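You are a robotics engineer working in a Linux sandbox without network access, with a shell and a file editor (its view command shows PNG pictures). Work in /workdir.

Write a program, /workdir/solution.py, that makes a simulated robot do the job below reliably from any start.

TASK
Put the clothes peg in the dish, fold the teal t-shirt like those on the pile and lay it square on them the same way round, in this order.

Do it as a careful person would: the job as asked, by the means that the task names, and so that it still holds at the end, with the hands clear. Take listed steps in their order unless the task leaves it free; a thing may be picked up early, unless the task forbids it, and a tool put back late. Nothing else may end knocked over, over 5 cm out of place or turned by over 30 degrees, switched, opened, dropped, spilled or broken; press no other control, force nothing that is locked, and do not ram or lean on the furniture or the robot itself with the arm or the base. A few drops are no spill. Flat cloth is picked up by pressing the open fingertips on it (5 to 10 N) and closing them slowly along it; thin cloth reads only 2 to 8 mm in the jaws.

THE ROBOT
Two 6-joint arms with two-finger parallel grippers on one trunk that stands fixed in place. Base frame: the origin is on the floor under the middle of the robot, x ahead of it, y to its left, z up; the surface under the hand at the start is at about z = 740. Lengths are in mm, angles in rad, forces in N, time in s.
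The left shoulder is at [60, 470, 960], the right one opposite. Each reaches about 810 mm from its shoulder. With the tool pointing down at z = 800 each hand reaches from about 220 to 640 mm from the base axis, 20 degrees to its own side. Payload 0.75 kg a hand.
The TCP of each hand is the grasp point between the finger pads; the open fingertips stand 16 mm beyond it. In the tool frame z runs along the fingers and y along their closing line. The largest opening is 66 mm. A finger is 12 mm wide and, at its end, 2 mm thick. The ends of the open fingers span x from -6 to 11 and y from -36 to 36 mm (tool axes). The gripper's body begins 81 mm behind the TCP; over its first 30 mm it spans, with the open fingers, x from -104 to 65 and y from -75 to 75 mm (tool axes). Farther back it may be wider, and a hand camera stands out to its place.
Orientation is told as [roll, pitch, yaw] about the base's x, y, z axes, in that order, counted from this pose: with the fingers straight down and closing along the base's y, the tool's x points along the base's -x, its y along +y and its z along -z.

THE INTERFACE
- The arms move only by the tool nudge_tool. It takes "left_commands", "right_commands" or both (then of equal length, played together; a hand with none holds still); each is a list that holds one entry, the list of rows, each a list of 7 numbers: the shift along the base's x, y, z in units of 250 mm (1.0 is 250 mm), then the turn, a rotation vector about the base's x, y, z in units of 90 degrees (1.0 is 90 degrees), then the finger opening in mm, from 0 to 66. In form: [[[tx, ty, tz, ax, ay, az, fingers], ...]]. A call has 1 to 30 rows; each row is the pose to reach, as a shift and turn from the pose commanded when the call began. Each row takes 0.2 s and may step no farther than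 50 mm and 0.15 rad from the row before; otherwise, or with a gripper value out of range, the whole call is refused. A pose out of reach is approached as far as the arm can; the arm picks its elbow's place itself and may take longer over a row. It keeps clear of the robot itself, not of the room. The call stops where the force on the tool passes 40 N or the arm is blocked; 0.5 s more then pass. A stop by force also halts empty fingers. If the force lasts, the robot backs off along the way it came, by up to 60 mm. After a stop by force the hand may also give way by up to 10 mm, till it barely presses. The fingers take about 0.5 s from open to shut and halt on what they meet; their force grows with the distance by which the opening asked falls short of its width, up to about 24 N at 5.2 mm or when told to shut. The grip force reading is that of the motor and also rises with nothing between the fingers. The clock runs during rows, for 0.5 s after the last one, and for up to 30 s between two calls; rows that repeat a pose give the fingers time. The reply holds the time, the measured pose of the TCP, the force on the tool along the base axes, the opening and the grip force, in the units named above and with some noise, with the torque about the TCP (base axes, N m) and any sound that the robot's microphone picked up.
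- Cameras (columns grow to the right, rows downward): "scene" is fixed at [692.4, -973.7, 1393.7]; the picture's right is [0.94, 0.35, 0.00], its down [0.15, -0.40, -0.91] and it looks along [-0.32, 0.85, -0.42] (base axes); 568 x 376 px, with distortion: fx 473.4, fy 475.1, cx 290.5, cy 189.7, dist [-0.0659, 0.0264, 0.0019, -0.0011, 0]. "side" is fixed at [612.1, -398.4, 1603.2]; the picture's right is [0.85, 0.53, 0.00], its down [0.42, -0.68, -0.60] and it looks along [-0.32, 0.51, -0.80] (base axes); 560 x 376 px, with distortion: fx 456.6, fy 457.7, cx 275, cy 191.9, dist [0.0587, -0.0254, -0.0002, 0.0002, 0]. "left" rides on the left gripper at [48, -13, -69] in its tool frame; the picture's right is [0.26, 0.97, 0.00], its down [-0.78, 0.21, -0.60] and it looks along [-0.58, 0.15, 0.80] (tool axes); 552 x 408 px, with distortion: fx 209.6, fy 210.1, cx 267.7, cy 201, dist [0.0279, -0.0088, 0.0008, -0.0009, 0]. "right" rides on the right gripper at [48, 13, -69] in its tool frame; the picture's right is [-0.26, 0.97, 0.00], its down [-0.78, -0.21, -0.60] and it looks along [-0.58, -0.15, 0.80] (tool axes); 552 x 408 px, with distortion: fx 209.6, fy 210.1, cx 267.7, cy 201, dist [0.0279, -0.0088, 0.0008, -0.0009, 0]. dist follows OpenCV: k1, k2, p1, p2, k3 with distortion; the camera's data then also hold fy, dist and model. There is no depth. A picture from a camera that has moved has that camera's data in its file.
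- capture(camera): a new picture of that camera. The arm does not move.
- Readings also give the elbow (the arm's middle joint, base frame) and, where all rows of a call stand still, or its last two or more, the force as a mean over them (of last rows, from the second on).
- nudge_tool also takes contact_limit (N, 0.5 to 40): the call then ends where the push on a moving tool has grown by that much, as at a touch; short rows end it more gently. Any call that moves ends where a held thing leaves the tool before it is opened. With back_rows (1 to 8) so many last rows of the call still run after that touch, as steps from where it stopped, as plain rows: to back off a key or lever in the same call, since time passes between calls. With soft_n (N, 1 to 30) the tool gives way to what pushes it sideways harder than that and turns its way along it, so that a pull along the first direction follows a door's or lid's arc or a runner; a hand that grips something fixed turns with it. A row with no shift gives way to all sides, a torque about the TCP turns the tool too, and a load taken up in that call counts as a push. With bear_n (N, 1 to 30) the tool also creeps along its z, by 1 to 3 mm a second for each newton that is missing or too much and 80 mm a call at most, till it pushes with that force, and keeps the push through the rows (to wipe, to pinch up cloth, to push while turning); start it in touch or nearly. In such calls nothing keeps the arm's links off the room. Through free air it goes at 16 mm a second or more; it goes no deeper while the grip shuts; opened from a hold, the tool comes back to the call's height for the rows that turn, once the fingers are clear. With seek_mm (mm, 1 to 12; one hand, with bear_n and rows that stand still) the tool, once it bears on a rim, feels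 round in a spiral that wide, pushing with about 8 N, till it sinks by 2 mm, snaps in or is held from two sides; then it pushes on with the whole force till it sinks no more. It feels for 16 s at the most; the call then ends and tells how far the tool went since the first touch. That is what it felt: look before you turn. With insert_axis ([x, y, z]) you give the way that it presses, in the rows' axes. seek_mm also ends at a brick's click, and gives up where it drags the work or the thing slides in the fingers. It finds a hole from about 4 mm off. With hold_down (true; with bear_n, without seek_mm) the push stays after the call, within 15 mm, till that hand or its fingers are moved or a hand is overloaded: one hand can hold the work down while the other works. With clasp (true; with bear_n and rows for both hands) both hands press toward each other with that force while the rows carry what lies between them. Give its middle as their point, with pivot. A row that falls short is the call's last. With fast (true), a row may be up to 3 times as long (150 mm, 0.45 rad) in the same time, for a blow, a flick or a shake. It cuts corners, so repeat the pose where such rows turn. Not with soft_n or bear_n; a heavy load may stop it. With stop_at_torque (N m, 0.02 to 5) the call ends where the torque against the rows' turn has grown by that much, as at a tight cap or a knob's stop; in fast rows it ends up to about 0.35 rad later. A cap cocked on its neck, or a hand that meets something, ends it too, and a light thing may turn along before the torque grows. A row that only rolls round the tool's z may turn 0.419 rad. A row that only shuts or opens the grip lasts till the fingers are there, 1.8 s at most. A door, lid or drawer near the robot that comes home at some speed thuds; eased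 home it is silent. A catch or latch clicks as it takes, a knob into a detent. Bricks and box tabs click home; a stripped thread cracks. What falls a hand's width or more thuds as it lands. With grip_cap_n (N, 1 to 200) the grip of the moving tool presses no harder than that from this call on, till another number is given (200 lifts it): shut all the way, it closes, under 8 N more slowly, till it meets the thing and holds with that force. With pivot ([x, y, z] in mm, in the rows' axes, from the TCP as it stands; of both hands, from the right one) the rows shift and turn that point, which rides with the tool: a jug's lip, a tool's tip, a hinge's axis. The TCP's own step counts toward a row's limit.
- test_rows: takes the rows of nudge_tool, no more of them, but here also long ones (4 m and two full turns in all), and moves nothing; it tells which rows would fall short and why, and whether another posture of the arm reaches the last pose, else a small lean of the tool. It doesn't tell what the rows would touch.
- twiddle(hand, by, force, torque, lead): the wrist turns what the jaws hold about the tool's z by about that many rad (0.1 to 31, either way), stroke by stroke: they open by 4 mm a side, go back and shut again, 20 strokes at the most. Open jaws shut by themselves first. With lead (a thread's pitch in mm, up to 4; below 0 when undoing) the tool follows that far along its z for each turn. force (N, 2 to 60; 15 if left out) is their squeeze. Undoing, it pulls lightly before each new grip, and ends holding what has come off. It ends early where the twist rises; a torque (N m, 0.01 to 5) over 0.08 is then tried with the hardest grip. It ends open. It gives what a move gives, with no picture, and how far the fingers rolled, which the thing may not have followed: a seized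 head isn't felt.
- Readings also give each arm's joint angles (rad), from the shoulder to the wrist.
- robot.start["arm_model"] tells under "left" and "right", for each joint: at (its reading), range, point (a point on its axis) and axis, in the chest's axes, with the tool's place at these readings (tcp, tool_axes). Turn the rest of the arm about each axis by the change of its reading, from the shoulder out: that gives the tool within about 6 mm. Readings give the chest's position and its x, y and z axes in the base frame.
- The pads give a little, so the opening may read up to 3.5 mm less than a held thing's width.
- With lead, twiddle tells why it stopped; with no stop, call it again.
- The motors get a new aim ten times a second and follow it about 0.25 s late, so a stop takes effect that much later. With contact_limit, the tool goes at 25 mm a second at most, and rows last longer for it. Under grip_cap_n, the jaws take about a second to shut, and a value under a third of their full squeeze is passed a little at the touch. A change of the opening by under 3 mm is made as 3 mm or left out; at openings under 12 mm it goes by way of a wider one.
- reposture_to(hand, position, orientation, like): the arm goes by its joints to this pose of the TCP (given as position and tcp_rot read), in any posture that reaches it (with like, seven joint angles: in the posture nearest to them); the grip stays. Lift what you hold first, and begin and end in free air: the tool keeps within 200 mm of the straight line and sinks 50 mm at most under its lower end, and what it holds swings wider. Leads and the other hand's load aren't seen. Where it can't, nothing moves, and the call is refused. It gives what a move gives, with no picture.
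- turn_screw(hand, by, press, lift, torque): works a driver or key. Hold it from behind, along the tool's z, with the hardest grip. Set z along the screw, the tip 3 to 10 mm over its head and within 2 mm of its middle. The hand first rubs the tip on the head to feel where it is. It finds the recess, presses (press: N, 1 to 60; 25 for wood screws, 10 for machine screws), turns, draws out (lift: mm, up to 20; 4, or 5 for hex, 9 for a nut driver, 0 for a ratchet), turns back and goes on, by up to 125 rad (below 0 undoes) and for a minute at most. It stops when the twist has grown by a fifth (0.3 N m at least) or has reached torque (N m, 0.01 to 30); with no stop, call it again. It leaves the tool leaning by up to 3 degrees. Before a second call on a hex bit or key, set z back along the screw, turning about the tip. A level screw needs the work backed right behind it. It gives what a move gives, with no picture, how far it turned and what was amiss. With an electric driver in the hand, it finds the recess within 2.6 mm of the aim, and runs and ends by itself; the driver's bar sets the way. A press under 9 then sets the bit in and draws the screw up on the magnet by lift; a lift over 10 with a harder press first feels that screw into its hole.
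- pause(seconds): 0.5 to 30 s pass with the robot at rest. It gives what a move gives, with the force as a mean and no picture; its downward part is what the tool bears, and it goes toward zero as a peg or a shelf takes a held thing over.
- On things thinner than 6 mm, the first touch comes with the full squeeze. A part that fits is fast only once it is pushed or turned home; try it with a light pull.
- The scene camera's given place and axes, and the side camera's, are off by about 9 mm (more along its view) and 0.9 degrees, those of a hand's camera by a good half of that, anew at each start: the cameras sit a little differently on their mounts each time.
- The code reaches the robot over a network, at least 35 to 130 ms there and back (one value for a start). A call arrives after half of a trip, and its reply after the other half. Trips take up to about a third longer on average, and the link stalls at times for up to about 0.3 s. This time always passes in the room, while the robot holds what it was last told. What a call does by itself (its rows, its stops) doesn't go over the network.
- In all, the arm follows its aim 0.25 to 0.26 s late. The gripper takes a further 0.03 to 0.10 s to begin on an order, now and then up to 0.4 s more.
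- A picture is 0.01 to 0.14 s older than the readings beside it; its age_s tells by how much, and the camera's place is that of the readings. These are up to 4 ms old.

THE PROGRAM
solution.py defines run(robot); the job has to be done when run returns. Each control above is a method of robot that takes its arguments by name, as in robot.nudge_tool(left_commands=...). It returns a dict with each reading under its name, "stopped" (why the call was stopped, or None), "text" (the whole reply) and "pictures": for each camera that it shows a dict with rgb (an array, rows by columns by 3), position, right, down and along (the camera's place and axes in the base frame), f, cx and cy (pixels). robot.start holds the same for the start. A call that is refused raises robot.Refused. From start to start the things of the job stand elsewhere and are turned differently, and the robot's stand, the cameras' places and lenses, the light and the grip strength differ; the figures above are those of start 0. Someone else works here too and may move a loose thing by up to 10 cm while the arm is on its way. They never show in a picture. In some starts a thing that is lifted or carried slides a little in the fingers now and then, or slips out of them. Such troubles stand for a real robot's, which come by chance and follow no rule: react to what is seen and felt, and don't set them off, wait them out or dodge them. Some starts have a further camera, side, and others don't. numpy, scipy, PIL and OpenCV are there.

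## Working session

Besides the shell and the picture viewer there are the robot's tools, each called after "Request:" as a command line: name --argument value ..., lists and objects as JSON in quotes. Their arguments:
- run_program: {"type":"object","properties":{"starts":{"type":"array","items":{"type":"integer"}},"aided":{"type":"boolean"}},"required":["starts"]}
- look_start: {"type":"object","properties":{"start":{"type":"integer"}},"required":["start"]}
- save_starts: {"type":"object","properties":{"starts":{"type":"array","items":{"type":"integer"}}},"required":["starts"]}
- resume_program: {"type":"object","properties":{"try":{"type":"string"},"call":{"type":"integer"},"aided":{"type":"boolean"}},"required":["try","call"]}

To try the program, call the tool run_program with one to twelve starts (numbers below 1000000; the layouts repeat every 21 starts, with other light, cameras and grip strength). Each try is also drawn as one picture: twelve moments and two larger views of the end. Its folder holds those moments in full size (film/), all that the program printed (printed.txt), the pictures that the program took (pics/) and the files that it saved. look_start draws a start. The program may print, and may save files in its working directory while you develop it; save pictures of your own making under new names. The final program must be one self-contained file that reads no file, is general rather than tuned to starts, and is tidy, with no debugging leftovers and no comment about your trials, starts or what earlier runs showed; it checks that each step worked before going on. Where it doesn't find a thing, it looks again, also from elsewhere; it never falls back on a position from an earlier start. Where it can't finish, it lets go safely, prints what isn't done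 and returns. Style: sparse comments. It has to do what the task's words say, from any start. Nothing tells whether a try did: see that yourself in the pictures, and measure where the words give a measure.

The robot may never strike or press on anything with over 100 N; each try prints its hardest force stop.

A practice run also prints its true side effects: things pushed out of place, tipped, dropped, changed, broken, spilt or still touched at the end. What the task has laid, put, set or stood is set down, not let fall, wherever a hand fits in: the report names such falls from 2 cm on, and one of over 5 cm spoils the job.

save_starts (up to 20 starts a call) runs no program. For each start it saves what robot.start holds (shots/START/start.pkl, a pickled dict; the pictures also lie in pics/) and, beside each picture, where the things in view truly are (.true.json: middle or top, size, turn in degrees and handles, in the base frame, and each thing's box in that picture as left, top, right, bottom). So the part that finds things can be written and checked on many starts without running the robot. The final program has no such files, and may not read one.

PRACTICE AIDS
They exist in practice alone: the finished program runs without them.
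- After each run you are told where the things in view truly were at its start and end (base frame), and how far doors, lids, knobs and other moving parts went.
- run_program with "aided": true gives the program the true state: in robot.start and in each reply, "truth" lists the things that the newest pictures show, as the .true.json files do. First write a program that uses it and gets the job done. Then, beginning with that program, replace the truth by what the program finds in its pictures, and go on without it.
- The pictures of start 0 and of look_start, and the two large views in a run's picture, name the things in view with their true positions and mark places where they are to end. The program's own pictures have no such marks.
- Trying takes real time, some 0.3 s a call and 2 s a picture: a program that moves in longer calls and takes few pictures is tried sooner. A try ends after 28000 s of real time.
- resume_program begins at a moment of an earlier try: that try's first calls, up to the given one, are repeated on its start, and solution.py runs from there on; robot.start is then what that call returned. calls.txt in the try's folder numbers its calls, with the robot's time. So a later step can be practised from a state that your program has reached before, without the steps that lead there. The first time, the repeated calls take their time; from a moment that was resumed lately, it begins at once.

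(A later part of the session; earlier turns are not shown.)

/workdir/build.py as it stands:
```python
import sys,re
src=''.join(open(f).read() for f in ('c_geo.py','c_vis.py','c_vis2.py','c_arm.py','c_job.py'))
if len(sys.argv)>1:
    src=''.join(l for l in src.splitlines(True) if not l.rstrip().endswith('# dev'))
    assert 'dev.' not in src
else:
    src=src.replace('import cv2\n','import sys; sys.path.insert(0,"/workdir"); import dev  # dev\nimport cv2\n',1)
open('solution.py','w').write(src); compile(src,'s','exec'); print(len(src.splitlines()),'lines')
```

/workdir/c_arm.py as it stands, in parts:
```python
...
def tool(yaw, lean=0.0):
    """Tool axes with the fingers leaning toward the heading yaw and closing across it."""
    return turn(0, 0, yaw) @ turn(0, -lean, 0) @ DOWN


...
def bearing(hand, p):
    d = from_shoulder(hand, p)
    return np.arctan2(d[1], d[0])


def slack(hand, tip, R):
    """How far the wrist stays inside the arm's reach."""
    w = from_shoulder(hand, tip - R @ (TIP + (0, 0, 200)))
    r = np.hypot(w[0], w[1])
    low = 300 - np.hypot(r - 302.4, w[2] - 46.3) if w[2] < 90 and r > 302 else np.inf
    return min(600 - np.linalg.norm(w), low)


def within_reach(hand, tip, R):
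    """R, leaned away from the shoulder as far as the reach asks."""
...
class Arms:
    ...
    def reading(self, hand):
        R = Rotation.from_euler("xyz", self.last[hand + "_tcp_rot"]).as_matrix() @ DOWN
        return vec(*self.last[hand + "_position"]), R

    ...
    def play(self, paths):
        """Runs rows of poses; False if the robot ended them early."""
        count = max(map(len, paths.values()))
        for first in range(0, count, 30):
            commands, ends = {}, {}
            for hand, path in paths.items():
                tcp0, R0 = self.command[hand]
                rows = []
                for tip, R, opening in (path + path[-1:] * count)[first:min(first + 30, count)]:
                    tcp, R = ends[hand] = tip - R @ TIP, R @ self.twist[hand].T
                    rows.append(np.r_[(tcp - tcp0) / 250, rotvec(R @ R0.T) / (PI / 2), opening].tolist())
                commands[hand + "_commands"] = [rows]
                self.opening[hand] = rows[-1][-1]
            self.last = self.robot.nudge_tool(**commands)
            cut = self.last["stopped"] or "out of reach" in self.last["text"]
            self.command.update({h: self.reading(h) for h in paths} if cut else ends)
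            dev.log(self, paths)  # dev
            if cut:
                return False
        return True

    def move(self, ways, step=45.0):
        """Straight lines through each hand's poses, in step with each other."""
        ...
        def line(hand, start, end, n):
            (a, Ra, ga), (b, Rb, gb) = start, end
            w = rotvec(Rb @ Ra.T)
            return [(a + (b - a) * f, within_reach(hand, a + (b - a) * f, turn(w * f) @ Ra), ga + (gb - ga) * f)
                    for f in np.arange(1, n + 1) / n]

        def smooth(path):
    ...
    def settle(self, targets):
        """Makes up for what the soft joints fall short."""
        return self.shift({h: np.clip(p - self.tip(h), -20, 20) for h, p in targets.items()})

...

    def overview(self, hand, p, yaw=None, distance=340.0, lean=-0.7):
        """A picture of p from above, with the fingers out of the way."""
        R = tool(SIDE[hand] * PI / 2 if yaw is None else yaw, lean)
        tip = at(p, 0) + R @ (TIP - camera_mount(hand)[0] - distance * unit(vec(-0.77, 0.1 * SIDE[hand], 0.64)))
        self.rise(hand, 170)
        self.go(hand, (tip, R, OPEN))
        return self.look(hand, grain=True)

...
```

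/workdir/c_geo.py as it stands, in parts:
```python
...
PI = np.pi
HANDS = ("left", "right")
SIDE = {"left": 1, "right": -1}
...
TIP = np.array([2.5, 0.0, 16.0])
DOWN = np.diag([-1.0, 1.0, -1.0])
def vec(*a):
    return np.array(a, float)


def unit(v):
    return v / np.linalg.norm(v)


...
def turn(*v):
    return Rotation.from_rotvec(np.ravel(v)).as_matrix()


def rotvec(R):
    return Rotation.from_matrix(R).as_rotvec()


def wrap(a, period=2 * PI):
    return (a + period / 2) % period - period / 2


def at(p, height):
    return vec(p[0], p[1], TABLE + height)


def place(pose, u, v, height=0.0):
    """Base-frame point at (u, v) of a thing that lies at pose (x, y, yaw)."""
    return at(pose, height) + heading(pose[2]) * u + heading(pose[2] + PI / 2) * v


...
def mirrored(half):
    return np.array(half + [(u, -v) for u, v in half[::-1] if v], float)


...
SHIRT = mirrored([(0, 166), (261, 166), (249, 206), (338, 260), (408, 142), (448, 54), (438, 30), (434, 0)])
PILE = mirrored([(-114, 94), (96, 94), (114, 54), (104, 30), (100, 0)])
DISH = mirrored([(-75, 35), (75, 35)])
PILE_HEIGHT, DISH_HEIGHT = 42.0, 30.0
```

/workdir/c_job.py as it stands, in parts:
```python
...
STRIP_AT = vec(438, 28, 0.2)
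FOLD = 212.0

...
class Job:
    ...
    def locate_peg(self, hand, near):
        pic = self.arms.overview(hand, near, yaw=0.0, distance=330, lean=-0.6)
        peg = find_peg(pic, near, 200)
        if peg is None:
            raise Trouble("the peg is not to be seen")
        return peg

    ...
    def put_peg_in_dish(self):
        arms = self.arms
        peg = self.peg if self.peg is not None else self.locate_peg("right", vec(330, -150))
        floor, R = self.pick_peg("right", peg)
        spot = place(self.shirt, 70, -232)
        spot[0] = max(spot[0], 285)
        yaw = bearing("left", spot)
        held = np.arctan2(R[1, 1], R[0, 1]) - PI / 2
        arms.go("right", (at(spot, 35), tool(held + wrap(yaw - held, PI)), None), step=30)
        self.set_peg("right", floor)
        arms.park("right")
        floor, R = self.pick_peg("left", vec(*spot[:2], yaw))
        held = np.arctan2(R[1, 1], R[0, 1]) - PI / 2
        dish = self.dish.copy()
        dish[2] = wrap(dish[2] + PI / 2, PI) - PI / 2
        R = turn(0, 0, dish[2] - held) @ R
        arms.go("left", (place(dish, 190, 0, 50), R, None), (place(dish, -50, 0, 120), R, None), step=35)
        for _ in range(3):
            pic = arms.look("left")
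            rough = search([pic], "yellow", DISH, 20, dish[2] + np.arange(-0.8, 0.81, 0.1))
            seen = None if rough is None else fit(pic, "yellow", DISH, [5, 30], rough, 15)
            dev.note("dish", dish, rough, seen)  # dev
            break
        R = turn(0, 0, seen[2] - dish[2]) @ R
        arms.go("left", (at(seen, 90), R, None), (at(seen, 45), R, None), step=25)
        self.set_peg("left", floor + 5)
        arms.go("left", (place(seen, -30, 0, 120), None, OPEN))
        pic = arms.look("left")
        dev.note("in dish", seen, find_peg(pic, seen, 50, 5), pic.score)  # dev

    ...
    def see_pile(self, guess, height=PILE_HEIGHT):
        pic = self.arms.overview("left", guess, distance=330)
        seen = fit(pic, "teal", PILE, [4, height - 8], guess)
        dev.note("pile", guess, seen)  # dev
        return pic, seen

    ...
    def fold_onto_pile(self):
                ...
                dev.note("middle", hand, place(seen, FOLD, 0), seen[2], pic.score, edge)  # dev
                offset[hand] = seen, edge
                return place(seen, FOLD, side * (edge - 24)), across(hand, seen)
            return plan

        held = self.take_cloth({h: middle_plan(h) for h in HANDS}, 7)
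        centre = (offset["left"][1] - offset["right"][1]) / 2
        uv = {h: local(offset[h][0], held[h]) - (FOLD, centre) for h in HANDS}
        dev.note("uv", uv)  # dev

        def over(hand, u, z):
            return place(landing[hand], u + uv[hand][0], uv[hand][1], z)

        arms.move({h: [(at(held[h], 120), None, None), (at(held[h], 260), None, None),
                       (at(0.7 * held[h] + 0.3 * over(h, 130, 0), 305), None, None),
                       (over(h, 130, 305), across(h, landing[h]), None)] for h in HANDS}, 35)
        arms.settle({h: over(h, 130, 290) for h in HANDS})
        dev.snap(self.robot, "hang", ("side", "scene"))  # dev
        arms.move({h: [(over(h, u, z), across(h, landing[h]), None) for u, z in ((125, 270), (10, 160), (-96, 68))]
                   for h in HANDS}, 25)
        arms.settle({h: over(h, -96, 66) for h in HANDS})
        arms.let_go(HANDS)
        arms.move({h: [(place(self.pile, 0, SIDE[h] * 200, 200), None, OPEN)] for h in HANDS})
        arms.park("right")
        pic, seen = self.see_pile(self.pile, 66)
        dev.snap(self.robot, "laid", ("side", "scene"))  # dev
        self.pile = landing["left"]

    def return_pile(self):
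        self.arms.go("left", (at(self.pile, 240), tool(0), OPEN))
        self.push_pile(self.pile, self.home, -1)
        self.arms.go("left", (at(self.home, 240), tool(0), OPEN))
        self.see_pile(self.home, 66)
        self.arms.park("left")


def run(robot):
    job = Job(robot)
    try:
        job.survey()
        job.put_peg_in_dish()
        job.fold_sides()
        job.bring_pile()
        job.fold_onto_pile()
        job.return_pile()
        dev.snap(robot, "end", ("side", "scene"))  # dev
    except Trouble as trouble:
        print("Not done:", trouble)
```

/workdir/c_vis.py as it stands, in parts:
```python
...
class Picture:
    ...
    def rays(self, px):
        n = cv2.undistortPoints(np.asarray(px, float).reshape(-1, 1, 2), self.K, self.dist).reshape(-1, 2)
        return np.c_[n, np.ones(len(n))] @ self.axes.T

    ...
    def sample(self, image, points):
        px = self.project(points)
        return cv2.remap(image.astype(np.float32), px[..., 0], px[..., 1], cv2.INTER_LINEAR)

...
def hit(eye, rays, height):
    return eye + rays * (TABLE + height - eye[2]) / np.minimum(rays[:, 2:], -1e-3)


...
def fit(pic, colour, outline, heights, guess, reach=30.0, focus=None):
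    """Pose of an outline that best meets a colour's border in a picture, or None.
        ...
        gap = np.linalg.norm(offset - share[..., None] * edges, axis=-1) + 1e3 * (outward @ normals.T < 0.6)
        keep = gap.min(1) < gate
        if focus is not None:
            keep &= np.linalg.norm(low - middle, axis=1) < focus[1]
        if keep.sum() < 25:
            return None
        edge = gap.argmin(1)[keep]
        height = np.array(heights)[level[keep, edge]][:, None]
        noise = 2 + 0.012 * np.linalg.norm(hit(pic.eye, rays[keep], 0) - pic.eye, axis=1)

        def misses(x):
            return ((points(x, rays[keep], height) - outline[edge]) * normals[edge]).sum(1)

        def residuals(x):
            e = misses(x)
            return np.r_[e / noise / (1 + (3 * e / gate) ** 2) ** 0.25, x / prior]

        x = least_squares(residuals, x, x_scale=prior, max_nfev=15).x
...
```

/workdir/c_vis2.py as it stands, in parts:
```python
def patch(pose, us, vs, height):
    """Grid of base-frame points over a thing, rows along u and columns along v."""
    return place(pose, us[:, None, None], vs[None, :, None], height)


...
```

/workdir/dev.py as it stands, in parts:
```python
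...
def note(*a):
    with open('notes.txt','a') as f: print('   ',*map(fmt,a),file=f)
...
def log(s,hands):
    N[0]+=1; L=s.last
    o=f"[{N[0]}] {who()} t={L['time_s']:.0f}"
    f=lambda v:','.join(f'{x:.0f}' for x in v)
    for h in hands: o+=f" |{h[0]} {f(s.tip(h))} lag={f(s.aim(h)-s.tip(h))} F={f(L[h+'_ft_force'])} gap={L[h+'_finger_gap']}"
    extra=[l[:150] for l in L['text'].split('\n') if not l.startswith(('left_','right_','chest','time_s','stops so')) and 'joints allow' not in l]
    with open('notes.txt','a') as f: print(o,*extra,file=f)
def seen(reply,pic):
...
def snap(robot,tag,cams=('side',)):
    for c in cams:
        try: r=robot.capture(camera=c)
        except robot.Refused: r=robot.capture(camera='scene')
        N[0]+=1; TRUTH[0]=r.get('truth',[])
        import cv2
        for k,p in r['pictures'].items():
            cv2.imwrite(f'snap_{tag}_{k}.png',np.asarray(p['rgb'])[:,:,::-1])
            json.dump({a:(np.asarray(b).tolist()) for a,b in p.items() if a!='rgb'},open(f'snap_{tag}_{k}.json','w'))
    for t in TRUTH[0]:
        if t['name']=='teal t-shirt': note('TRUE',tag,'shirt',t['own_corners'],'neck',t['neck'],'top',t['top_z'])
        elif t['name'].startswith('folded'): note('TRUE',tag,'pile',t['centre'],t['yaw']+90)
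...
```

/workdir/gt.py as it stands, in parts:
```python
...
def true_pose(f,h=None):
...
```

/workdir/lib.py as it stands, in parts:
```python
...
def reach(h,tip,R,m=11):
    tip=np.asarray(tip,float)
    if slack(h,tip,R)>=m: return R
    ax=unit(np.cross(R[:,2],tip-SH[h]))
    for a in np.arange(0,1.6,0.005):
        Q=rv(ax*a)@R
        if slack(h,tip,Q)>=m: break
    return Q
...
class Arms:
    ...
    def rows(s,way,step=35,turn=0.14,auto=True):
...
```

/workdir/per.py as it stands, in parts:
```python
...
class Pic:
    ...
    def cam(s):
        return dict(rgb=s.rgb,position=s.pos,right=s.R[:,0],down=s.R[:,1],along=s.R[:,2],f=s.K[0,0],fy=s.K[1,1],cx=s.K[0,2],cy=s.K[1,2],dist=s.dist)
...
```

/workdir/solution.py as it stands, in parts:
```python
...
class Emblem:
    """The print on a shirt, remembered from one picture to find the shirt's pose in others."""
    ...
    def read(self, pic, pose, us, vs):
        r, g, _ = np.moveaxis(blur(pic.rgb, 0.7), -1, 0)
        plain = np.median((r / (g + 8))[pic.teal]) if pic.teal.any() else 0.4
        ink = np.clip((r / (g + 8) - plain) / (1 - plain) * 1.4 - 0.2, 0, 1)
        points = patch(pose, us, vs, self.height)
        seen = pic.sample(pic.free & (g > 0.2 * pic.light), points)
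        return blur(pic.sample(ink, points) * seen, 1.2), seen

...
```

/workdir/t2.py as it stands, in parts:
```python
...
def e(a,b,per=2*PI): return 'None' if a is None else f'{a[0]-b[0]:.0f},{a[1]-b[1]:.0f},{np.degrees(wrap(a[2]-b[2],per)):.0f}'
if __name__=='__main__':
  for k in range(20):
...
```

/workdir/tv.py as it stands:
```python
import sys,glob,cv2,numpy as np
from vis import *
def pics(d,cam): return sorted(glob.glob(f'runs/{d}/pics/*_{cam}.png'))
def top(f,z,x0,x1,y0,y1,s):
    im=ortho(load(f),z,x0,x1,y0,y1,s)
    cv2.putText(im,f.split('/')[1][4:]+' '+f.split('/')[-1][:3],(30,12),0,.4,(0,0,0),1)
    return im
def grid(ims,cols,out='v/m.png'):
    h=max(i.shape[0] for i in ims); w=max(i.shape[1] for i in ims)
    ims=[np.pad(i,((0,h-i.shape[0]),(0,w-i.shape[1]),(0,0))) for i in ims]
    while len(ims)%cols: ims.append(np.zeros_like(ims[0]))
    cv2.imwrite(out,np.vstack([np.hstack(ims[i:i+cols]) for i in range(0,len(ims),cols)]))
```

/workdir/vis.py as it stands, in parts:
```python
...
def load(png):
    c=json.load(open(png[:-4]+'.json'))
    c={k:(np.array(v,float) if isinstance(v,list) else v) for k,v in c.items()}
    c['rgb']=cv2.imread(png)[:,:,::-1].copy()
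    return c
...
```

```bash
cd /workdir; cat runs/009_start25/notes.txt | cut -c1-170 | grep -v "^\[[0-9]*\] pic\|press<\|rise<"; python3 -c "
from tv import *
ims=[cv2.resize(cv2.imread(pics(f'009_start{s}','left')[-1]),None,fx=.6,fy=.6) for s in (0,43,65)]
ims+=[cv2.resize(cv2.imread(f),None,fx=.6,fy=.6) for f in pics('009_start25','left')[1:]]
grid(ims,4)
"
```

```text
    look right [0.50,-5.0] twist 5.0 [4.5,-1.69,-3.9]
    look left [-1.98,0.62] twist -0.59 [1.53,-0.48,-2.4]
    survey [230,96,-0.00] [352,438,0.10] [538,462,1.60] [334,-112,3.3]
    look right None twist 5.0 [4.5,-1.69,-3.9]
    peg [334,-112,3.3] [327,-114,3.3]
[8] put_peg_in_dish t=12 |r 299,-141,775 lag=1,5,0 F=5,5,-4 gap=12.9
[11] set_peg<put_peg_in_dish t=16 |r 301,-139,741 lag=-1,3,-8 F=2,0,3 gap=26.9
[12] set_peg<put_peg_in_dish t=17 |r 297,-145,825 lag=3,9,5 F=1,-0,-4 gap=26.9
[14] park<put_peg_in_dish t=21 |r 330,-328,984 lag=-0,-2,-4 F=4,4,1 gap=65.8
    look left None twist -0.59 [1.53,-0.48,-2.4]
    peg [300,-136,-1.19] [302,-134,1.91]
[22] put_peg_in_dish t=35 |l 530,507,847 lag=6,5,13 F=-1,-1,-3 gap=12.9
    look left None twist -0.59 [1.53,-0.48,-2.4]
    dish [538,462,-1.54] [538,468,-1.54] [544,468,-1.59]
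[24] put_peg_in_dish t=37 |l 543,469,786 lag=1,-1,-1 F=1,0,2 gap=12.9
[26] set_peg<put_peg_in_dish t=40 |l 543,469,747 lag=1,-1,-5 F=3,1,-0 gap=26.9
[27] set_peg<put_peg_in_dish t=42 |l 538,469,816 lag=6,-0,14 F=0,-0,-3 gap=26.9
[28] put_peg_in_dish t=43 |l 539,495,847 lag=5,3,13 F=0,0,-4 gap=66.0
    look left None twist -0.59 [1.53,-0.48,-2.4]
    in dish [544,468,-1.59] [537,453,1.57] 0.27
[31] overview<fold_sides t=47 |l 518,270,951 lag=0,0,0 F=-1,1,-2 gap=66.0 left hand out of reach, approached as far as the arm can: row 12 (row 12: joint 6 at its end (1 
    look left [-1.06,0.94] twist -1.52 [1.53,-0.48,-2.4]
    shirt [233,87,-0.00]
[33] plan<take_cloth t=52 |l 617,181,826 lag=1,-4,-6 F=-10,8,-0 gap=66.0
    look left None twist -1.52 [1.53,-0.48,-2.4]
    shirt at left [633,178,740] [[644,184,740],-0.01]
[35] plan<take_cloth t=55 |r 276,-39,824 lag=1,6,-4 F=-4,-6,-0 gap=65.8
    look right None twist 5.0 [4.5,-1.69,-3.9]
    shirt at right [292,-33,740] [[298,-29,740],0.01]
[37] pinch<take_cloth t=56 |l 641,180,769 lag=3,3,-11 F=1,-0,2 gap=48.1 |r 294,-30,766 lag=4,1,-8 F=-0,1,3 gap=48.3
[40] pinch<take_cloth t=64 |l 646,178,743 lag=-2,5,-19 F=-1,-1,7 gap=3.5 |r 298,-27,742 lag=-0,-2,-13 F=-1,-1,11 gap=3.2
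[41] pinch<take_cloth t=65 |l 636,184,771 lag=8,-0,14 F=6,-3,-3 gap=3.5 |r 293,-37,776 lag=5,8,9 F=0,3,-3 gap=3.2
    pinched left:[643,179,740] right:[295,-29,740] []
[42] fold_sides t=67 |l 608,180,746 lag=4,-2,8 F=11,-8,-5 gap=3.5 |r 342,-122,751 lag=6,4,3 F=4,8,-4 gap=3.2
[43] let_go<fold_sides t=69 |r 340,-124,817 lag=8,6,7 F=0,0,-4 gap=30.1
[44] plan<take_cloth t=70 |r 244,58,819 lag=2,6,1 F=-3,-12,-0 gap=65.8
    look right None twist 5.0 [4.5,-1.69,-3.9]
    shirt at right [260,69,740] [[260,67,740],0.31]
[46] pinch<take_cloth t=72 |r 258,65,763 lag=3,2,-5 F=-0,2,2 gap=48.3
[49] pinch<take_cloth t=84 |r 261,70,742 lag=-0,-3,-15 F=0,1,10 gap=3.9
[50] pinch<take_cloth t=85 |r 257,57,768 lag=4,10,17 F=0,1,-4 gap=3.9
    pinched right:[258,66,740] []
    span 367
[51] lay<fold_sides t=88 |l 603,128,1047 lag=0,0,0 F=-2,-0,-1 gap=3.5 |r 248,63,1062 lag=0,0,0 F=1,1,-3 gap=3.9 left hand out of reach, approached as far as the arm can: 
[52] lay<fold_sides t=91 |l 637,-28,923 lag=1,-6,-8 F=-0,-0,2 gap=3.5 |r 273,-108,925 lag=5,2,-13 F=5,7,-1 gap=3.9
[53] lay<fold_sides t=95 |l 601,134,771 lag=3,-1,-14 F=-0,-1,2 gap=3.5 |r 240,52,769 lag=4,8,-15 F=-2,-10,1 gap=3.9
[54] let_go<fold_sides t=97 |l 596,139,816 lag=8,-6,11 F=1,-0,-4 gap=30.4 |r 239,50,823 lag=6,10,1 F=0,2,-4 gap=29.9
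[56] park<fold_sides t=101 |r 326,-329,999 lag=4,-1,-19 F=4,3,1 gap=65.5
[58] overview<fold_sides t=105 |l 463,-44,971 lag=-4,-8,8 F=12,-11,1 gap=66.0
    look left [-2.4,-0.32] twist -1.27 [1.53,-0.48,-2.4]
    strip [226,-15,0.20] [218,-15,0.18] 0.98
    edges [[None,92,94,97,101],[109,106,102,156,148]]
    TRUE strip shirt [[217,20,742],[231,-65,741],[547,86,741],[566,6.0,745]] neck [639,74,742] top 765
[61] overview<see_pile t=108 |l 374,365,983 lag=-2,-4,-14 F=6,0,-0 gap=66.0
    look left [-2.1,0.64] twist -1.78 [1.53,-0.48,-2.4]
    pile [352,438,0.10] [331,439,0.07]
[63] park<bring_pile t=112 |l 331,335,995 lag=-1,-5,-15 F=5,-2,2 gap=66.0
[64] push_pile<bring_pile t=115 |l 323,563,831 lag=-1,-3,-21 F=2,-0,2 gap=66.0
    look left None twist -1.78 [1.53,-0.48,-2.4]
[66] push_pile<bring_pile t=116 |l 323,563,790 lag=-1,-3,-20 F=1,-1,1 gap=66.0
[67] settle<push_pile t=117 |l 322,563,770 lag=-0,-5,-20 F=1,1,2 gap=66.0
[68] push_pile<bring_pile t=120 |l 324,347,747 lag=4,-11,-18 F=-4,4,3 gap=66.0
[69] push_pile<bring_pile t=122 |l 323,368,900 lag=5,-5,-10 F=-0,0,-3 gap=66.0
    TRUE near shirt [[217,20,742],[231,-65,741],[547,86,741],[566,6.0,745]] neck [639,74,742] top 765
    TRUE near pile [364,236,771] 3.0
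    TRUE near pile [365,247,750] 1.00
[71] fold_onto_pile t=123 |l 257,334,879 lag=1,-6,-17 F=4,-3,-1 gap=66.0
    look left None twist -1.78 [1.53,-0.48,-2.4]
    landing left [328,238,0.00] [332,263,0.12] 0.96
[73] fold_onto_pile t=125 |l 389,210,903 lag=4,-9,-13 F=-5,3,-0 gap=66.0
[74] fold_onto_pile t=128 |r 252,139,874 lag=6,9,-12 F=-4,-10,0 gap=65.5
    look right None twist 5.0 [4.5,-1.69,-3.9]
    landing right [328,238,0.00] [337,243,0.04] 0.94
[76] fold_onto_pile t=130 |r 449,-157,903 lag=10,4,-13 F=-5,-2,-2 gap=65.5
[77] plan<take_cloth t=131 |l 404,134,838 lag=5,-12,-13 F=-6,5,0 gap=66.0
    look left None twist -1.78 [1.53,-0.48,-2.4]
    middle left [432,23,740] 0.17 0.97 102
[79] plan<take_cloth t=133 |r 434,-82,840 lag=11,8,-15 F=-7,-4,1 gap=65.5
    look right None twist 5.0 [4.5,-1.69,-3.9]
    middle right [428,32,740] 0.20 0.99 106
[81] pinch<take_cloth t=134 |l 418,110,778 lag=1,-10,-16 F=-2,1,2 gap=47.8 |r 438,-54,782 lag=6,6,-20 F=0,0,3 gap=47.8
[84] pinch<take_cloth t=156 |l 421,103,743 lag=-3,-3,-24 F=1,-1,10 gap=4.4 |r 439,-48,745 lag=5,0,-28 F=-2,-1,10 gap=7.6
[85] pinch<take_cloth t=157 |l 411,111,787 lag=7,-12,2 F=0,0,-5 gap=4.4 |r 432,-56,790 lag=12,8,-1 F=4,2,-4 gap=6.9
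    pinched left:[420,107,740] right:[439,-51,740] []
    uv left:[2.5,87] right:[-6.1,-82]
[86] fold_onto_pile t=161 |l 453,360,1055 lag=0,5,-10 F=3,-4,-1 gap=4.4 |r 451,171,1057 lag=14,-5,-12 F=1,4,2 gap=6.9
[87] settle<fold_onto_pile t=162 |l 453,363,1037 lag=0,8,-12 F=6,-6,1 gap=4.4 |r 455,172,1040 lag=23,-10,-15 F=-0,4,2 gap=6.9
    TRUE hang shirt [[439,349,835],[451,155,843],[457,228,867],[456,279,889]] neck [459,291,846] top 1057
    TRUE hang pile [364,236,771] 3.0
    TRUE hang pile [365,247,750] 1.00
[90] fold_onto_pile t=166 |l 228,343,827 lag=1,-5,-19 F=4,-5,-2 gap=4.4 |r 229,152,812 lag=10,4,-4 F=6,15,-2 gap=4.1
[91] settle<fold_onto_pile t=167 |l 230,339,809 lag=-0,-5,-21 F=1,-1,3 gap=4.4 |r 235,155,816 lag=13,5,-14 F=-5,-9,1 gap=4.1
[92] let_go<fold_onto_pile t=169 |l 223,341,872 lag=6,-7,-14 F=0,-1,-5 gap=30.4 |r 237,153,864 lag=11,7,8 F=-0,0,-4 gap=30.1
[93] fold_onto_pile t=170 |l 323,441,955 lag=5,-3,-15 F=-4,-1,-2 gap=65.8 |r 323,37,944 lag=5,1,-4 F=6,8,0 gap=65.5
[94] park<fold_onto_pile t=173 |r 327,-328,999 lag=3,-2,-19 F=5,2,2 gap=65.5
[95] overview<see_pile t=178 |l 347,170,981 lag=1,-10,-12 F=-5,3,-1 gap=65.8
    look left [-2.6,0.09] twist -1.90 [1.53,-0.48,-2.4]
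    pile [328,238,0.00] [336,213,0.02]
    TRUE laid shirt [[370,351,745],[361,132,745],[380,184,783],[355,272,787]] neck [405,284,783] top 803
    TRUE laid pile [364,236,771] 3.0
    TRUE laid pile [365,247,750] 1.00
[99] return_pile t=182 |l 334,268,993 lag=-2,-5,-13 F=6,-4,1 gap=65.8
[100] push_pile<return_pile t=185 |l 347,152,826 lag=0,-10,-16 F=-2,4,2 gap=65.8
    look left None twist -1.90 [1.53,-0.48,-2.4]
[102] push_pile<return_pile t=186 |l 348,150,788 lag=-2,-8,-18 F=-0,0,5 gap=65.5
[103] settle<push_pile t=187 |l 345,137,769 lag=0,-3,-19 F=1,-1,2 gap=65.8
[104] push_pile<return_pile t=190 |l 337,340,748 lag=1,2,-18 F=4,-6,5 gap=65.8
[105] push_pile<return_pile t=191 |l 336,323,899 lag=3,-9,-9 F=0,1,-4 gap=65.8
[106] return_pile t=194 |l 332,442,994 lag=-1,-3,-14 F=4,-0,-0 gap=65.8
[107] overview<see_pile t=197 |l 351,366,983 lag=-1,-5,-14 F=5,0,-0 gap=65.8
    look left [-2.0,0.04] twist -1.93 [1.53,-0.48,-2.4]
    pile [331,439,0.07] [341,432,0.26]
[109] park<return_pile t=200 |l 331,335,994 lag=-1,-5,-14 F=5,-1,1 gap=65.8
    TRUE end shirt [[374,535,793],[349,324,742],[370,355,777],[340,385,787]] neck [370,368,803] top 817
    TRUE end pile [364,448,771] -1.00
    TRUE end pile [363,442,750] -2.0
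```

View /workdir/v/m.png

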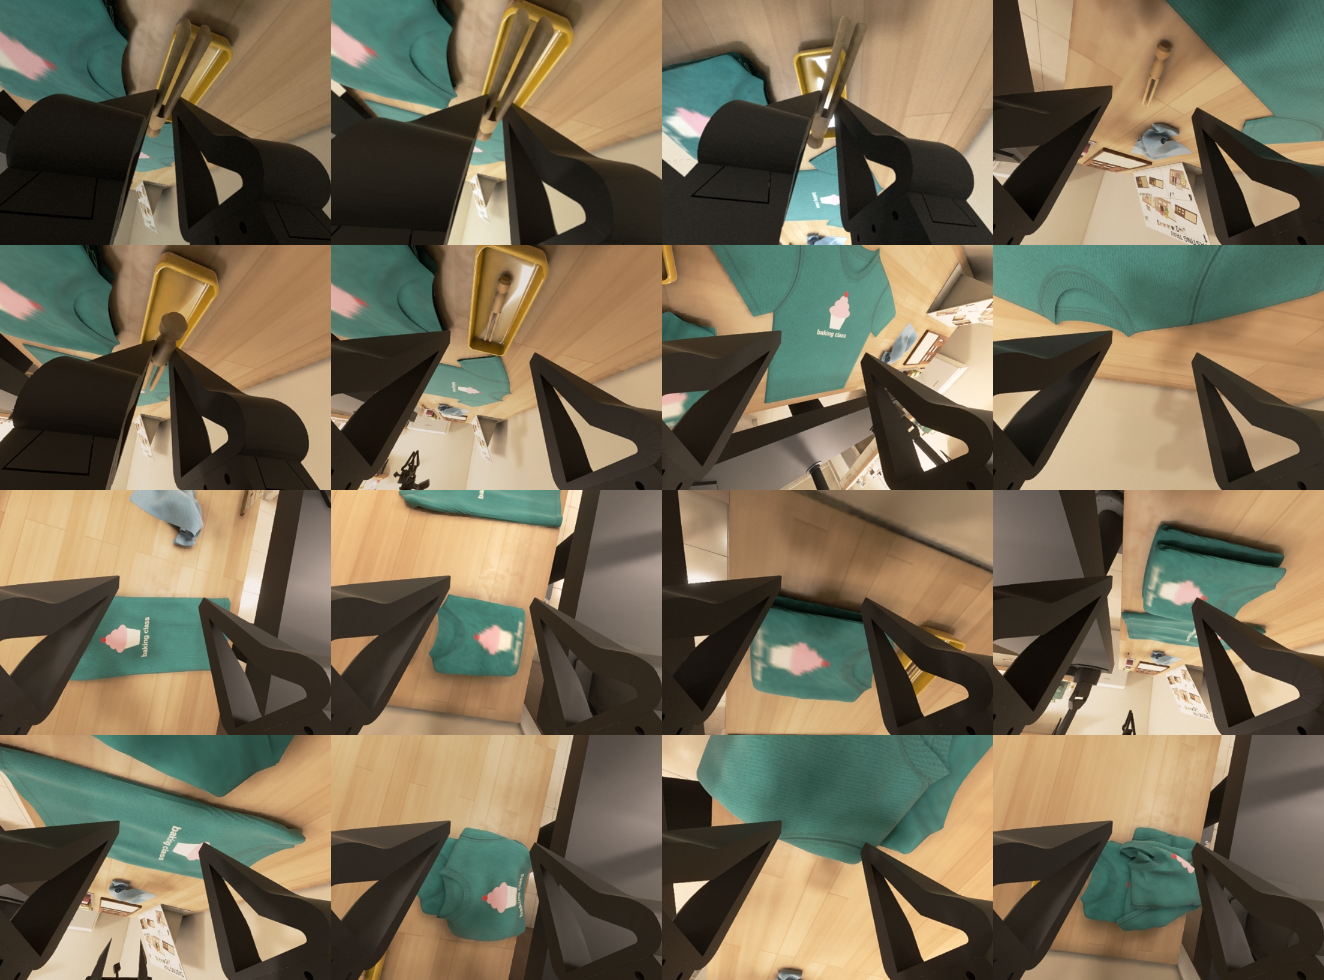

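```bash
cd /workdir && head -c 600 runs/009_start25/calls.txt; grep -n "reach" -r runs/009_start25/calls.txt runs/009_start25/printed.txt | head -3; grep -h "out of reach" runs/00*/log.jsonl | head -1 | cut -c1-300; grep -h "out of reach" runs/00[3-9]*/notes.txt | sed 's/.*gap=[0-9.]* //' | sort | uniq | head -8;  python3 -c "
from tv import *
d='runs/009_start25/'
ims=[cv2.imread(d+f'snap_{t}_side.png') for t in ('strip','hang','laid','end')]+[cv2.imread(d+f'snap_{t}_scene.png') for t in ('hang','laid')]
grid(ims,2)
"
```

```text
1 2.9 s nudge_tool
2 3.0 s capture
3 4.5 s nudge_tool
4 5.8 s nudge_tool
5 6.6 s nudge_tool
6 8.6 s nudge_tool
7 9.8 s nudge_tool
8 12.3 s nudge_tool
9 13.7 s nudge_tool
10 14.4 s nudge_tool
11 16.0 s nudge_tool
12 17.4 s nudge_tool
13 18.4 s nudge_tool
14 20.9 s nudge_tool
15 23.7 s nudge_tool
16 23.8 s capture
17 25.4 s nudge_tool
18 26.4 s nudge_tool
19 27.2 s nudge_tool
20 29.1 s nudge_tool
21 30.1 s nudge_tool
22 35.1 s nudge_tool
23 35.2 s capture
24 36.9 s nudge_tool
25 38.1 s nudge_tool
26 40.5 s nudge_tool
27 41.8 s nudge_tool
28 43.1 s nudge_tool
29 43.2 s capture
30 44.2 s nudge_too{"n": 2, "tag": "hover", "cmd": {"left": [[638.7033543267934, 184.0, 775.8550347620347], [[-0.9358968236779349, 0.0, 0.35227423327509], [0.0, 1.0, 0.0], [-0.35227423327509, 0.0, -0.9358968236779349]]], "right": [[250.0709959258661, 179.25961326773546, 773.848019214646], [[-0.6312514969513064, -0.564
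left hand out of reach, approached as far as the arm can: row 11 (row 11: the arm is stretched; short by 30.0 mm and 0.052 rad)
left hand out of reach, approached as far as the arm can: row 12 (row 12: joint 6 at its end (1 is at the shoulder); short by 19.0 mm and 0.157 rad)
right hand out of reach, approached as far as the arm can: row 1 (row 1: the arm would meet the robot's body; short by 10.0 mm and 0.0 rad)
right hand out of reach, approached as far as the arm can: row 1 (row 1: the arm would meet the robot's body; short by 13.0 mm and 0.0 rad)
right hand out of reach, approached as far as the arm can: row 1 (row 1: the arm would meet the robot's body; short by 18.0 mm and 0.0 rad)
right hand out of reach, approached as far as the arm can: row 1 (row 1: the arm would meet the robot's body; short by 19.0 mm and 0.0 rad)
right hand out of reach, approached as far as the arm can: row 1 (row 1: the arm would meet the robot's body; short by 3.0 mm and 0.0 rad)
right hand out of reach, approached as far as the arm can: row 1 (row 1: the arm would meet the robot's body; short by 5.0 mm and 0.0 rad)
```

View /workdir/v/m.png

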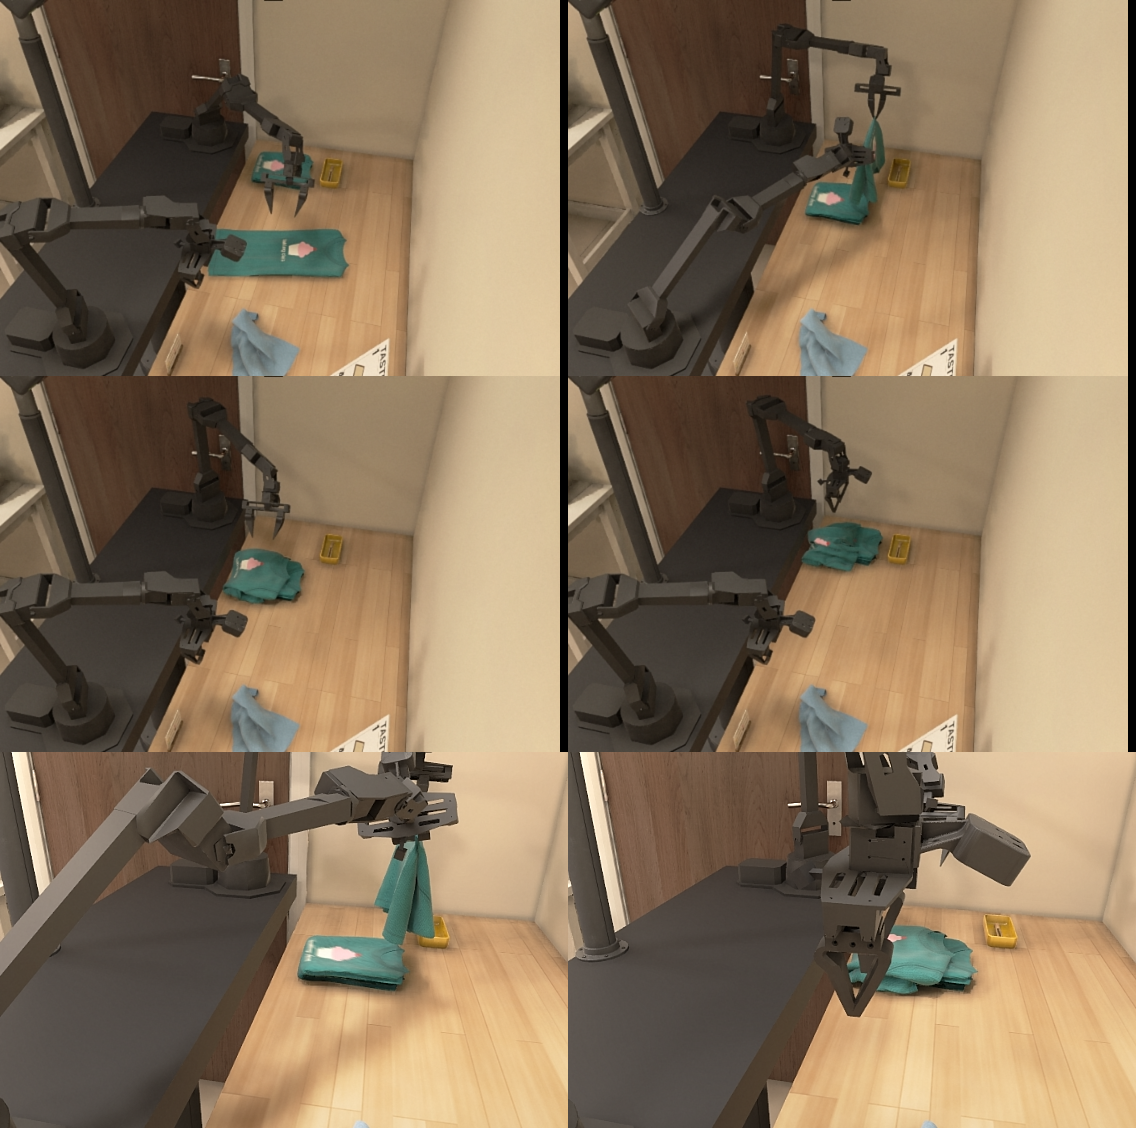

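```bash
cd /workdir && ls runs/009_start25/pics | grep png | tr '\n' ' '; cat > t4.py <<'E'
import gt
from t2 import *
def gtpic(f,h):
    q,x,n=gt.true_pose(f,h); return Picture(q.cam()|{'rgb':load(f)['rgb']}),n
def frame(p,pose,h,us=(150,-150),vs=(130,-130),s=1.):
    return p.sample(p.rgb[:,:,::-1],patch(pose,np.arange(*us,-s),np.arange(*vs,-s),h)).astype(np.uint8)
def draw(im,outline,u0=150,v0=130,s=1.,c=(0,0,255)):
    cv2.polylines(im,[np.int32(np.rint((vec(u0,v0)-outline)[:,::-1]/s))],True,c,1); return im
if __name__=='__main__':
    L=pics('009_start25','left'); ims=[]
    for f,pose in ((L[6+1],vec(363,433,np.radians(5))),(L[8],vec(363,433,np.radians(5))),(L[9],vec(364,236,np.radians(3))),(pics('007_start0','left')[4],vec(321,217,np.radians(-3)))):
        p,n=gtpic(f,'left'); print(f,n,p.eye.round())
        ims.append([draw(frame(p,pose,h),PILE) for h in (10,38)])
    grid([i[0] for i in ims]+[i[1] for i in ims],4)
E
python3 t4.py
```

```text
000_left.png 000_right.png 000_scene.png 000_side.png 002_right.png 020_left.png 029_left.png 036_left.png 040_left.png 043_left.png 045_right.png 057_right.png 075_left.png 076_side.png 078_left.png 082_left.png 088_side.png 090_left.png 094_right.png 097_left.png 099_right.png 109_side.png 110_scene.png 118_left.png 119_side.png 120_scene.png 123_left.png 131_left.png 134_side.png 135_scene.png runs/009_start25/pics/078_left.png 0.6823356 [ 385.  388. 1084.]
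runs/009_start25/pics/082_left.png 0.38691172 [310. 593. 924.]
runs/009_start25/pics/090_left.png 0.4896706 [246. 397. 947.]
runs/007_start0/pics/037_left.png 0.631295919418335 [ 313.  122. 1107.]
```

View /workdir/v/m.png

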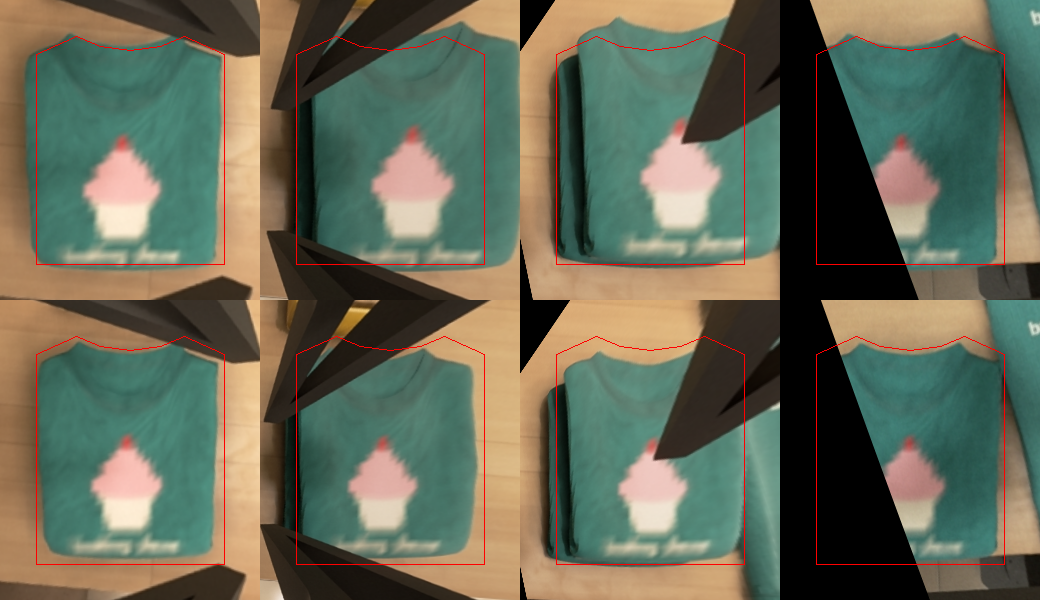

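```bash
cd /workdir && python3 - <<'E'
import re
def sub(f,a,b):
    s=open(f).read(); assert a in s,(f,a); open(f,'w').write(s.replace(a,b,1))
sub('c_geo.py','PILE = mirrored([(-114, 94), (96, 94), (114, 54), (104, 30), (100, 0)])','PILE = mirrored([(-110, 72), (-100, 89), (89, 90), (108, 53), (98, 30), (94, 0)])')
sub('c_geo.py','PILE_HEIGHT, DISH_HEIGHT = 42.0, 30.0','PILE_HEIGHT = 38.0')
sub('c_geo.py','import cv2\n','import re\n\nimport cv2\n')
sub('c_vis.py','''        noise = 2 + 0.012 * np.linalg.norm(hit(pic.eye, rays[keep], 0) - pic.eye, axis=1)
''','''        noise = (2 + 0.012 * np.linalg.norm(hit(pic.eye, rays[keep], 0) - pic.eye, axis=1)) * (keep.sum() / 80) ** 0.5
''')
sub('c_arm.py','''            cut = self.last["stopped"] or "out of reach" in self.last["text"]
            self.command.update({h: self.reading(h) for h in paths} if cut else ends)
            dev.log(self, paths)  # dev
            if cut:
                return False
        return True
''','''            short = re.findall(r"(left|right) hand out of reach.*?row (\\d+).*?short by ([\\d.]+) mm", self.last["text"])
            last_row = min([int(row) for _, row, _ in short] + [len(rows)]) - 1
            for hand in paths:
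                self.command[hand] = self.reading(hand) if self.last["stopped"] else ends[hand][last_row]
                self.opening[hand] = commands[hand + "_commands"][0][last_row][-1]
            for hand, _, miss in short:
                (tcp, R), asked = self.reading(hand), self.command[hand][0]
                away = tcp + (0, 0, 8) - asked
                self.command[hand] = asked + away * min(1, float(miss) / np.linalg.norm(away)), R
            dev.log(self, paths)  # dev
            if short or self.last["stopped"]:
                return False
        return True
''')
sub('c_arm.py','''                rows = []
                for tip''','''                rows, ends[hand] = [], []
                for tip''')
sub('c_arm.py','''                    tcp, R = ends[hand] = tip - R @ TIP, R @ self.twist[hand].T
''','''                    tcp, R = tip - R @ TIP, R @ self.twist[hand].T
                    ends[hand].append((tcp, R))
''')
sub('c_arm.py','''                self.opening[hand] = rows[-1][-1]
''','')
sub('c_arm.py','''            w = rotvec(Rb @ Ra.T)
            return [(a + (b - a) * f, within_reach(hand, a + (b - a) * f, turn(w * f) @ Ra), ga + (gb - ga) * f)
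                    for f in np.arange(1, n + 1) / n]
''','''            first, last = np.r_[a, ga, lean_and_yaw(hand, a, Ra)], np.r_[b, gb, lean_and_yaw(hand, b, Rb)]
            return [(q[:3], within_reach(hand, q[:3], turn(q[4:7]) @ tool(q[7])), q[3])
                    for q in np.linspace(first, last, n + 1)[1:]]
''')
sub('c_arm.py','''def slack(hand''','''def lean_and_yaw(hand, p, R):
    """R as a tilt and a yaw; the yaw is counted so that the wrist never turns through its stop."""
    axis = np.cross((0, 0, -1), R[:, 2])
    tilt = axis / np.sinc(np.arccos(np.clip(-R[2, 2], -1, 1)) / PI)
    yaw = rotvec(turn(-tilt) @ R @ DOWN)[2]
    return *tilt, bearing(hand, p) + wrap(yaw - bearing(hand, p))


def slack(hand''')
sub('c_arm.py','distance=340.0, lean=-0.7','distance=340.0, lean=-0.25')
sub('c_arm.py','unit(vec(-0.77, 0.1 * SIDE[hand], 0.64))','unit(vec(-0.2, 0.12 * SIDE[hand], 1))')
sub('c_job.py','distance=330, lean=-0.6','distance=350, lean=0.0')
sub('c_job.py','''(place(dish, 190, 0, 50), R, None), (place(dish, -50, 0, 120), R, None), step=35)''','''(place(dish, 190, 30, 50), R, None), (place(dish, -25, 85, 110), R, None), step=35)''')
sub('c_job.py','''fit(pic, "teal", PILE, [4, height - 8], guess)''','''fit(pic, "teal", PILE, [8, height - 8], guess)''')
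sub('c_job.py','''        dev.note("uv", uv)  # dev
''','''        dev.note("uv", uv)  # dev
        self.held, self.landing, self.uv = held, landing, uv
        dev.save(self, "pinched")  # dev

    def lay_on_pile(self):
        arms, held, landing, uv = self.arms, self.held, self.landing, self.uv
        leans = {"left": 0.3, "right": 0.5}

        def across(hand, pose):
            return tool(pose[2] - SIDE[hand] * PI / 2, leans[hand])
''')
sub('c_job.py','''        job.fold_onto_pile()
''','''        job.fold_onto_pile()
        job.lay_on_pile()
''')
sub('c_job.py','''        arms.move({h: [(at(held[h], 120), None, None), (at(held[h], 260), None, None),
                       (at(0.7 * held[h] + 0.3 * over(h, 130, 0), 305), None, None),
                       (over(h, 130, 305), across(h, landing[h]), None)] for h in HANDS}, 35)
        arms.settle({h: over(h, 130, 290) for h in HANDS})
        dev.snap(self.robot, "hang", ("side", "scene"))  # dev
        arms.move({h: [(over(h, u, z), across(h, landing[h]), None) for u, z in ((125, 270), (10, 160), (-96, 68))]
                   for h in HANDS}, 25)
        arms.settle({h: over(h, -96, 66) for h in HANDS})
''','''        arms.move({h: [(at(held[h], 120), None, None), (at(held[h], 240), None, None),
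                       (at(0.7 * held[h] + 0.3 * over(h, 160, 0), 270), None, None),
                       (over(h, 160, 270), across(h, landing[h]), None)] for h in HANDS}, 35)
        arms.settle({h: over(h, 160, 215) for h in HANDS})
        dev.snap(self.robot, "hang", ("scene",))  # dev
        arms.move({h: [(over(h, u, z), across(h, landing[h]), None) for u, z in ((110, 200), (20, 150))]
                   for h in HANDS}, 25)
        dev.snap(self.robot, "mid", ("scene",))  # dev
        arms.move({h: [(over(h, u, z), across(h, landing[h]), None) for u, z in ((-50, 95), (-92, 62))]
                   for h in HANDS}, 25)
        arms.settle({h: over(h, -92, 60) for h in HANDS})
        dev.snap(self.robot, "down", ("scene",))  # dev
''')
sub('c_job.py','FOLD = 212.0','FOLD = 216.0')
sub('c_job.py','''        job.return_pile()
        dev.snap(robot, "end", ("side", "scene"))  # dev
''','')
sub('dev.py',"extra=[l[:150]","extra=[l.replace('out of reach, approached as far as the arm can','OUT')[:150]")
sub('dev.py',"    with open('notes.txt','a') as f: print(o,*extra,file=f)","    with open('notes.txt','a') as f: print(o,*extra,file=f)")
open('dev.py','a').write('''
def save(job,tag):
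    a=job.arms
    d={k:v for k,v in job.__dict__.items() if k not in('robot','arms') and type(v).__name__!='Emblem'}
    em={k:v.__dict__ for k,v in job.__dict__.items() if type(v).__name__=='Emblem'}
    pickle.dump((d,em,{k:v for k,v in a.__dict__.items() if k not in('robot','last')}),open(f'state_{tag}.pkl','wb'))
    note('SAVED',tag,'after call',N[0])
def restore(job,tag,run,Emblem):
    import glob
    k=os.getcwd().split('start')[-1].split('_')[0]
    d,em,a=pickle.load(open(f'/workdir/runs/{run}_start{k}/state_{tag}.pkl','rb'))
    job.__dict__.update(d); job.arms.__dict__.update(a)
    for n,v in em.items():
        e=Emblem.__new__(Emblem); e.__dict__.update(v); setattr(job,n,e)
''')
sub('build.py',"src.replace('import cv2\\n'","src.replace('import cv2\\n'")
E
python3 build.py && python3 -c "
from solution import *
for y,l in ((0,0),(1,.3),(-2,-.5),(3,.2)):
    R=tool(y,l); q=lean_and_yaw('left',vec(400,100,800),R); print(np.abs(turn(q[:3])@tool(q[3])-R).max(),np.round(q,2))
"
```

```text
909 lines
2.220446049250313e-16 [0. 0. 0. 0.]
2.220446049250313e-16 [ 0.25 -0.16  0.    1.  ]
5.551115123125783e-17 [ 0.45 -0.21  0.   -2.  ]
4.440892098500626e-16 [ 0.03  0.2   0.   -3.28]
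```

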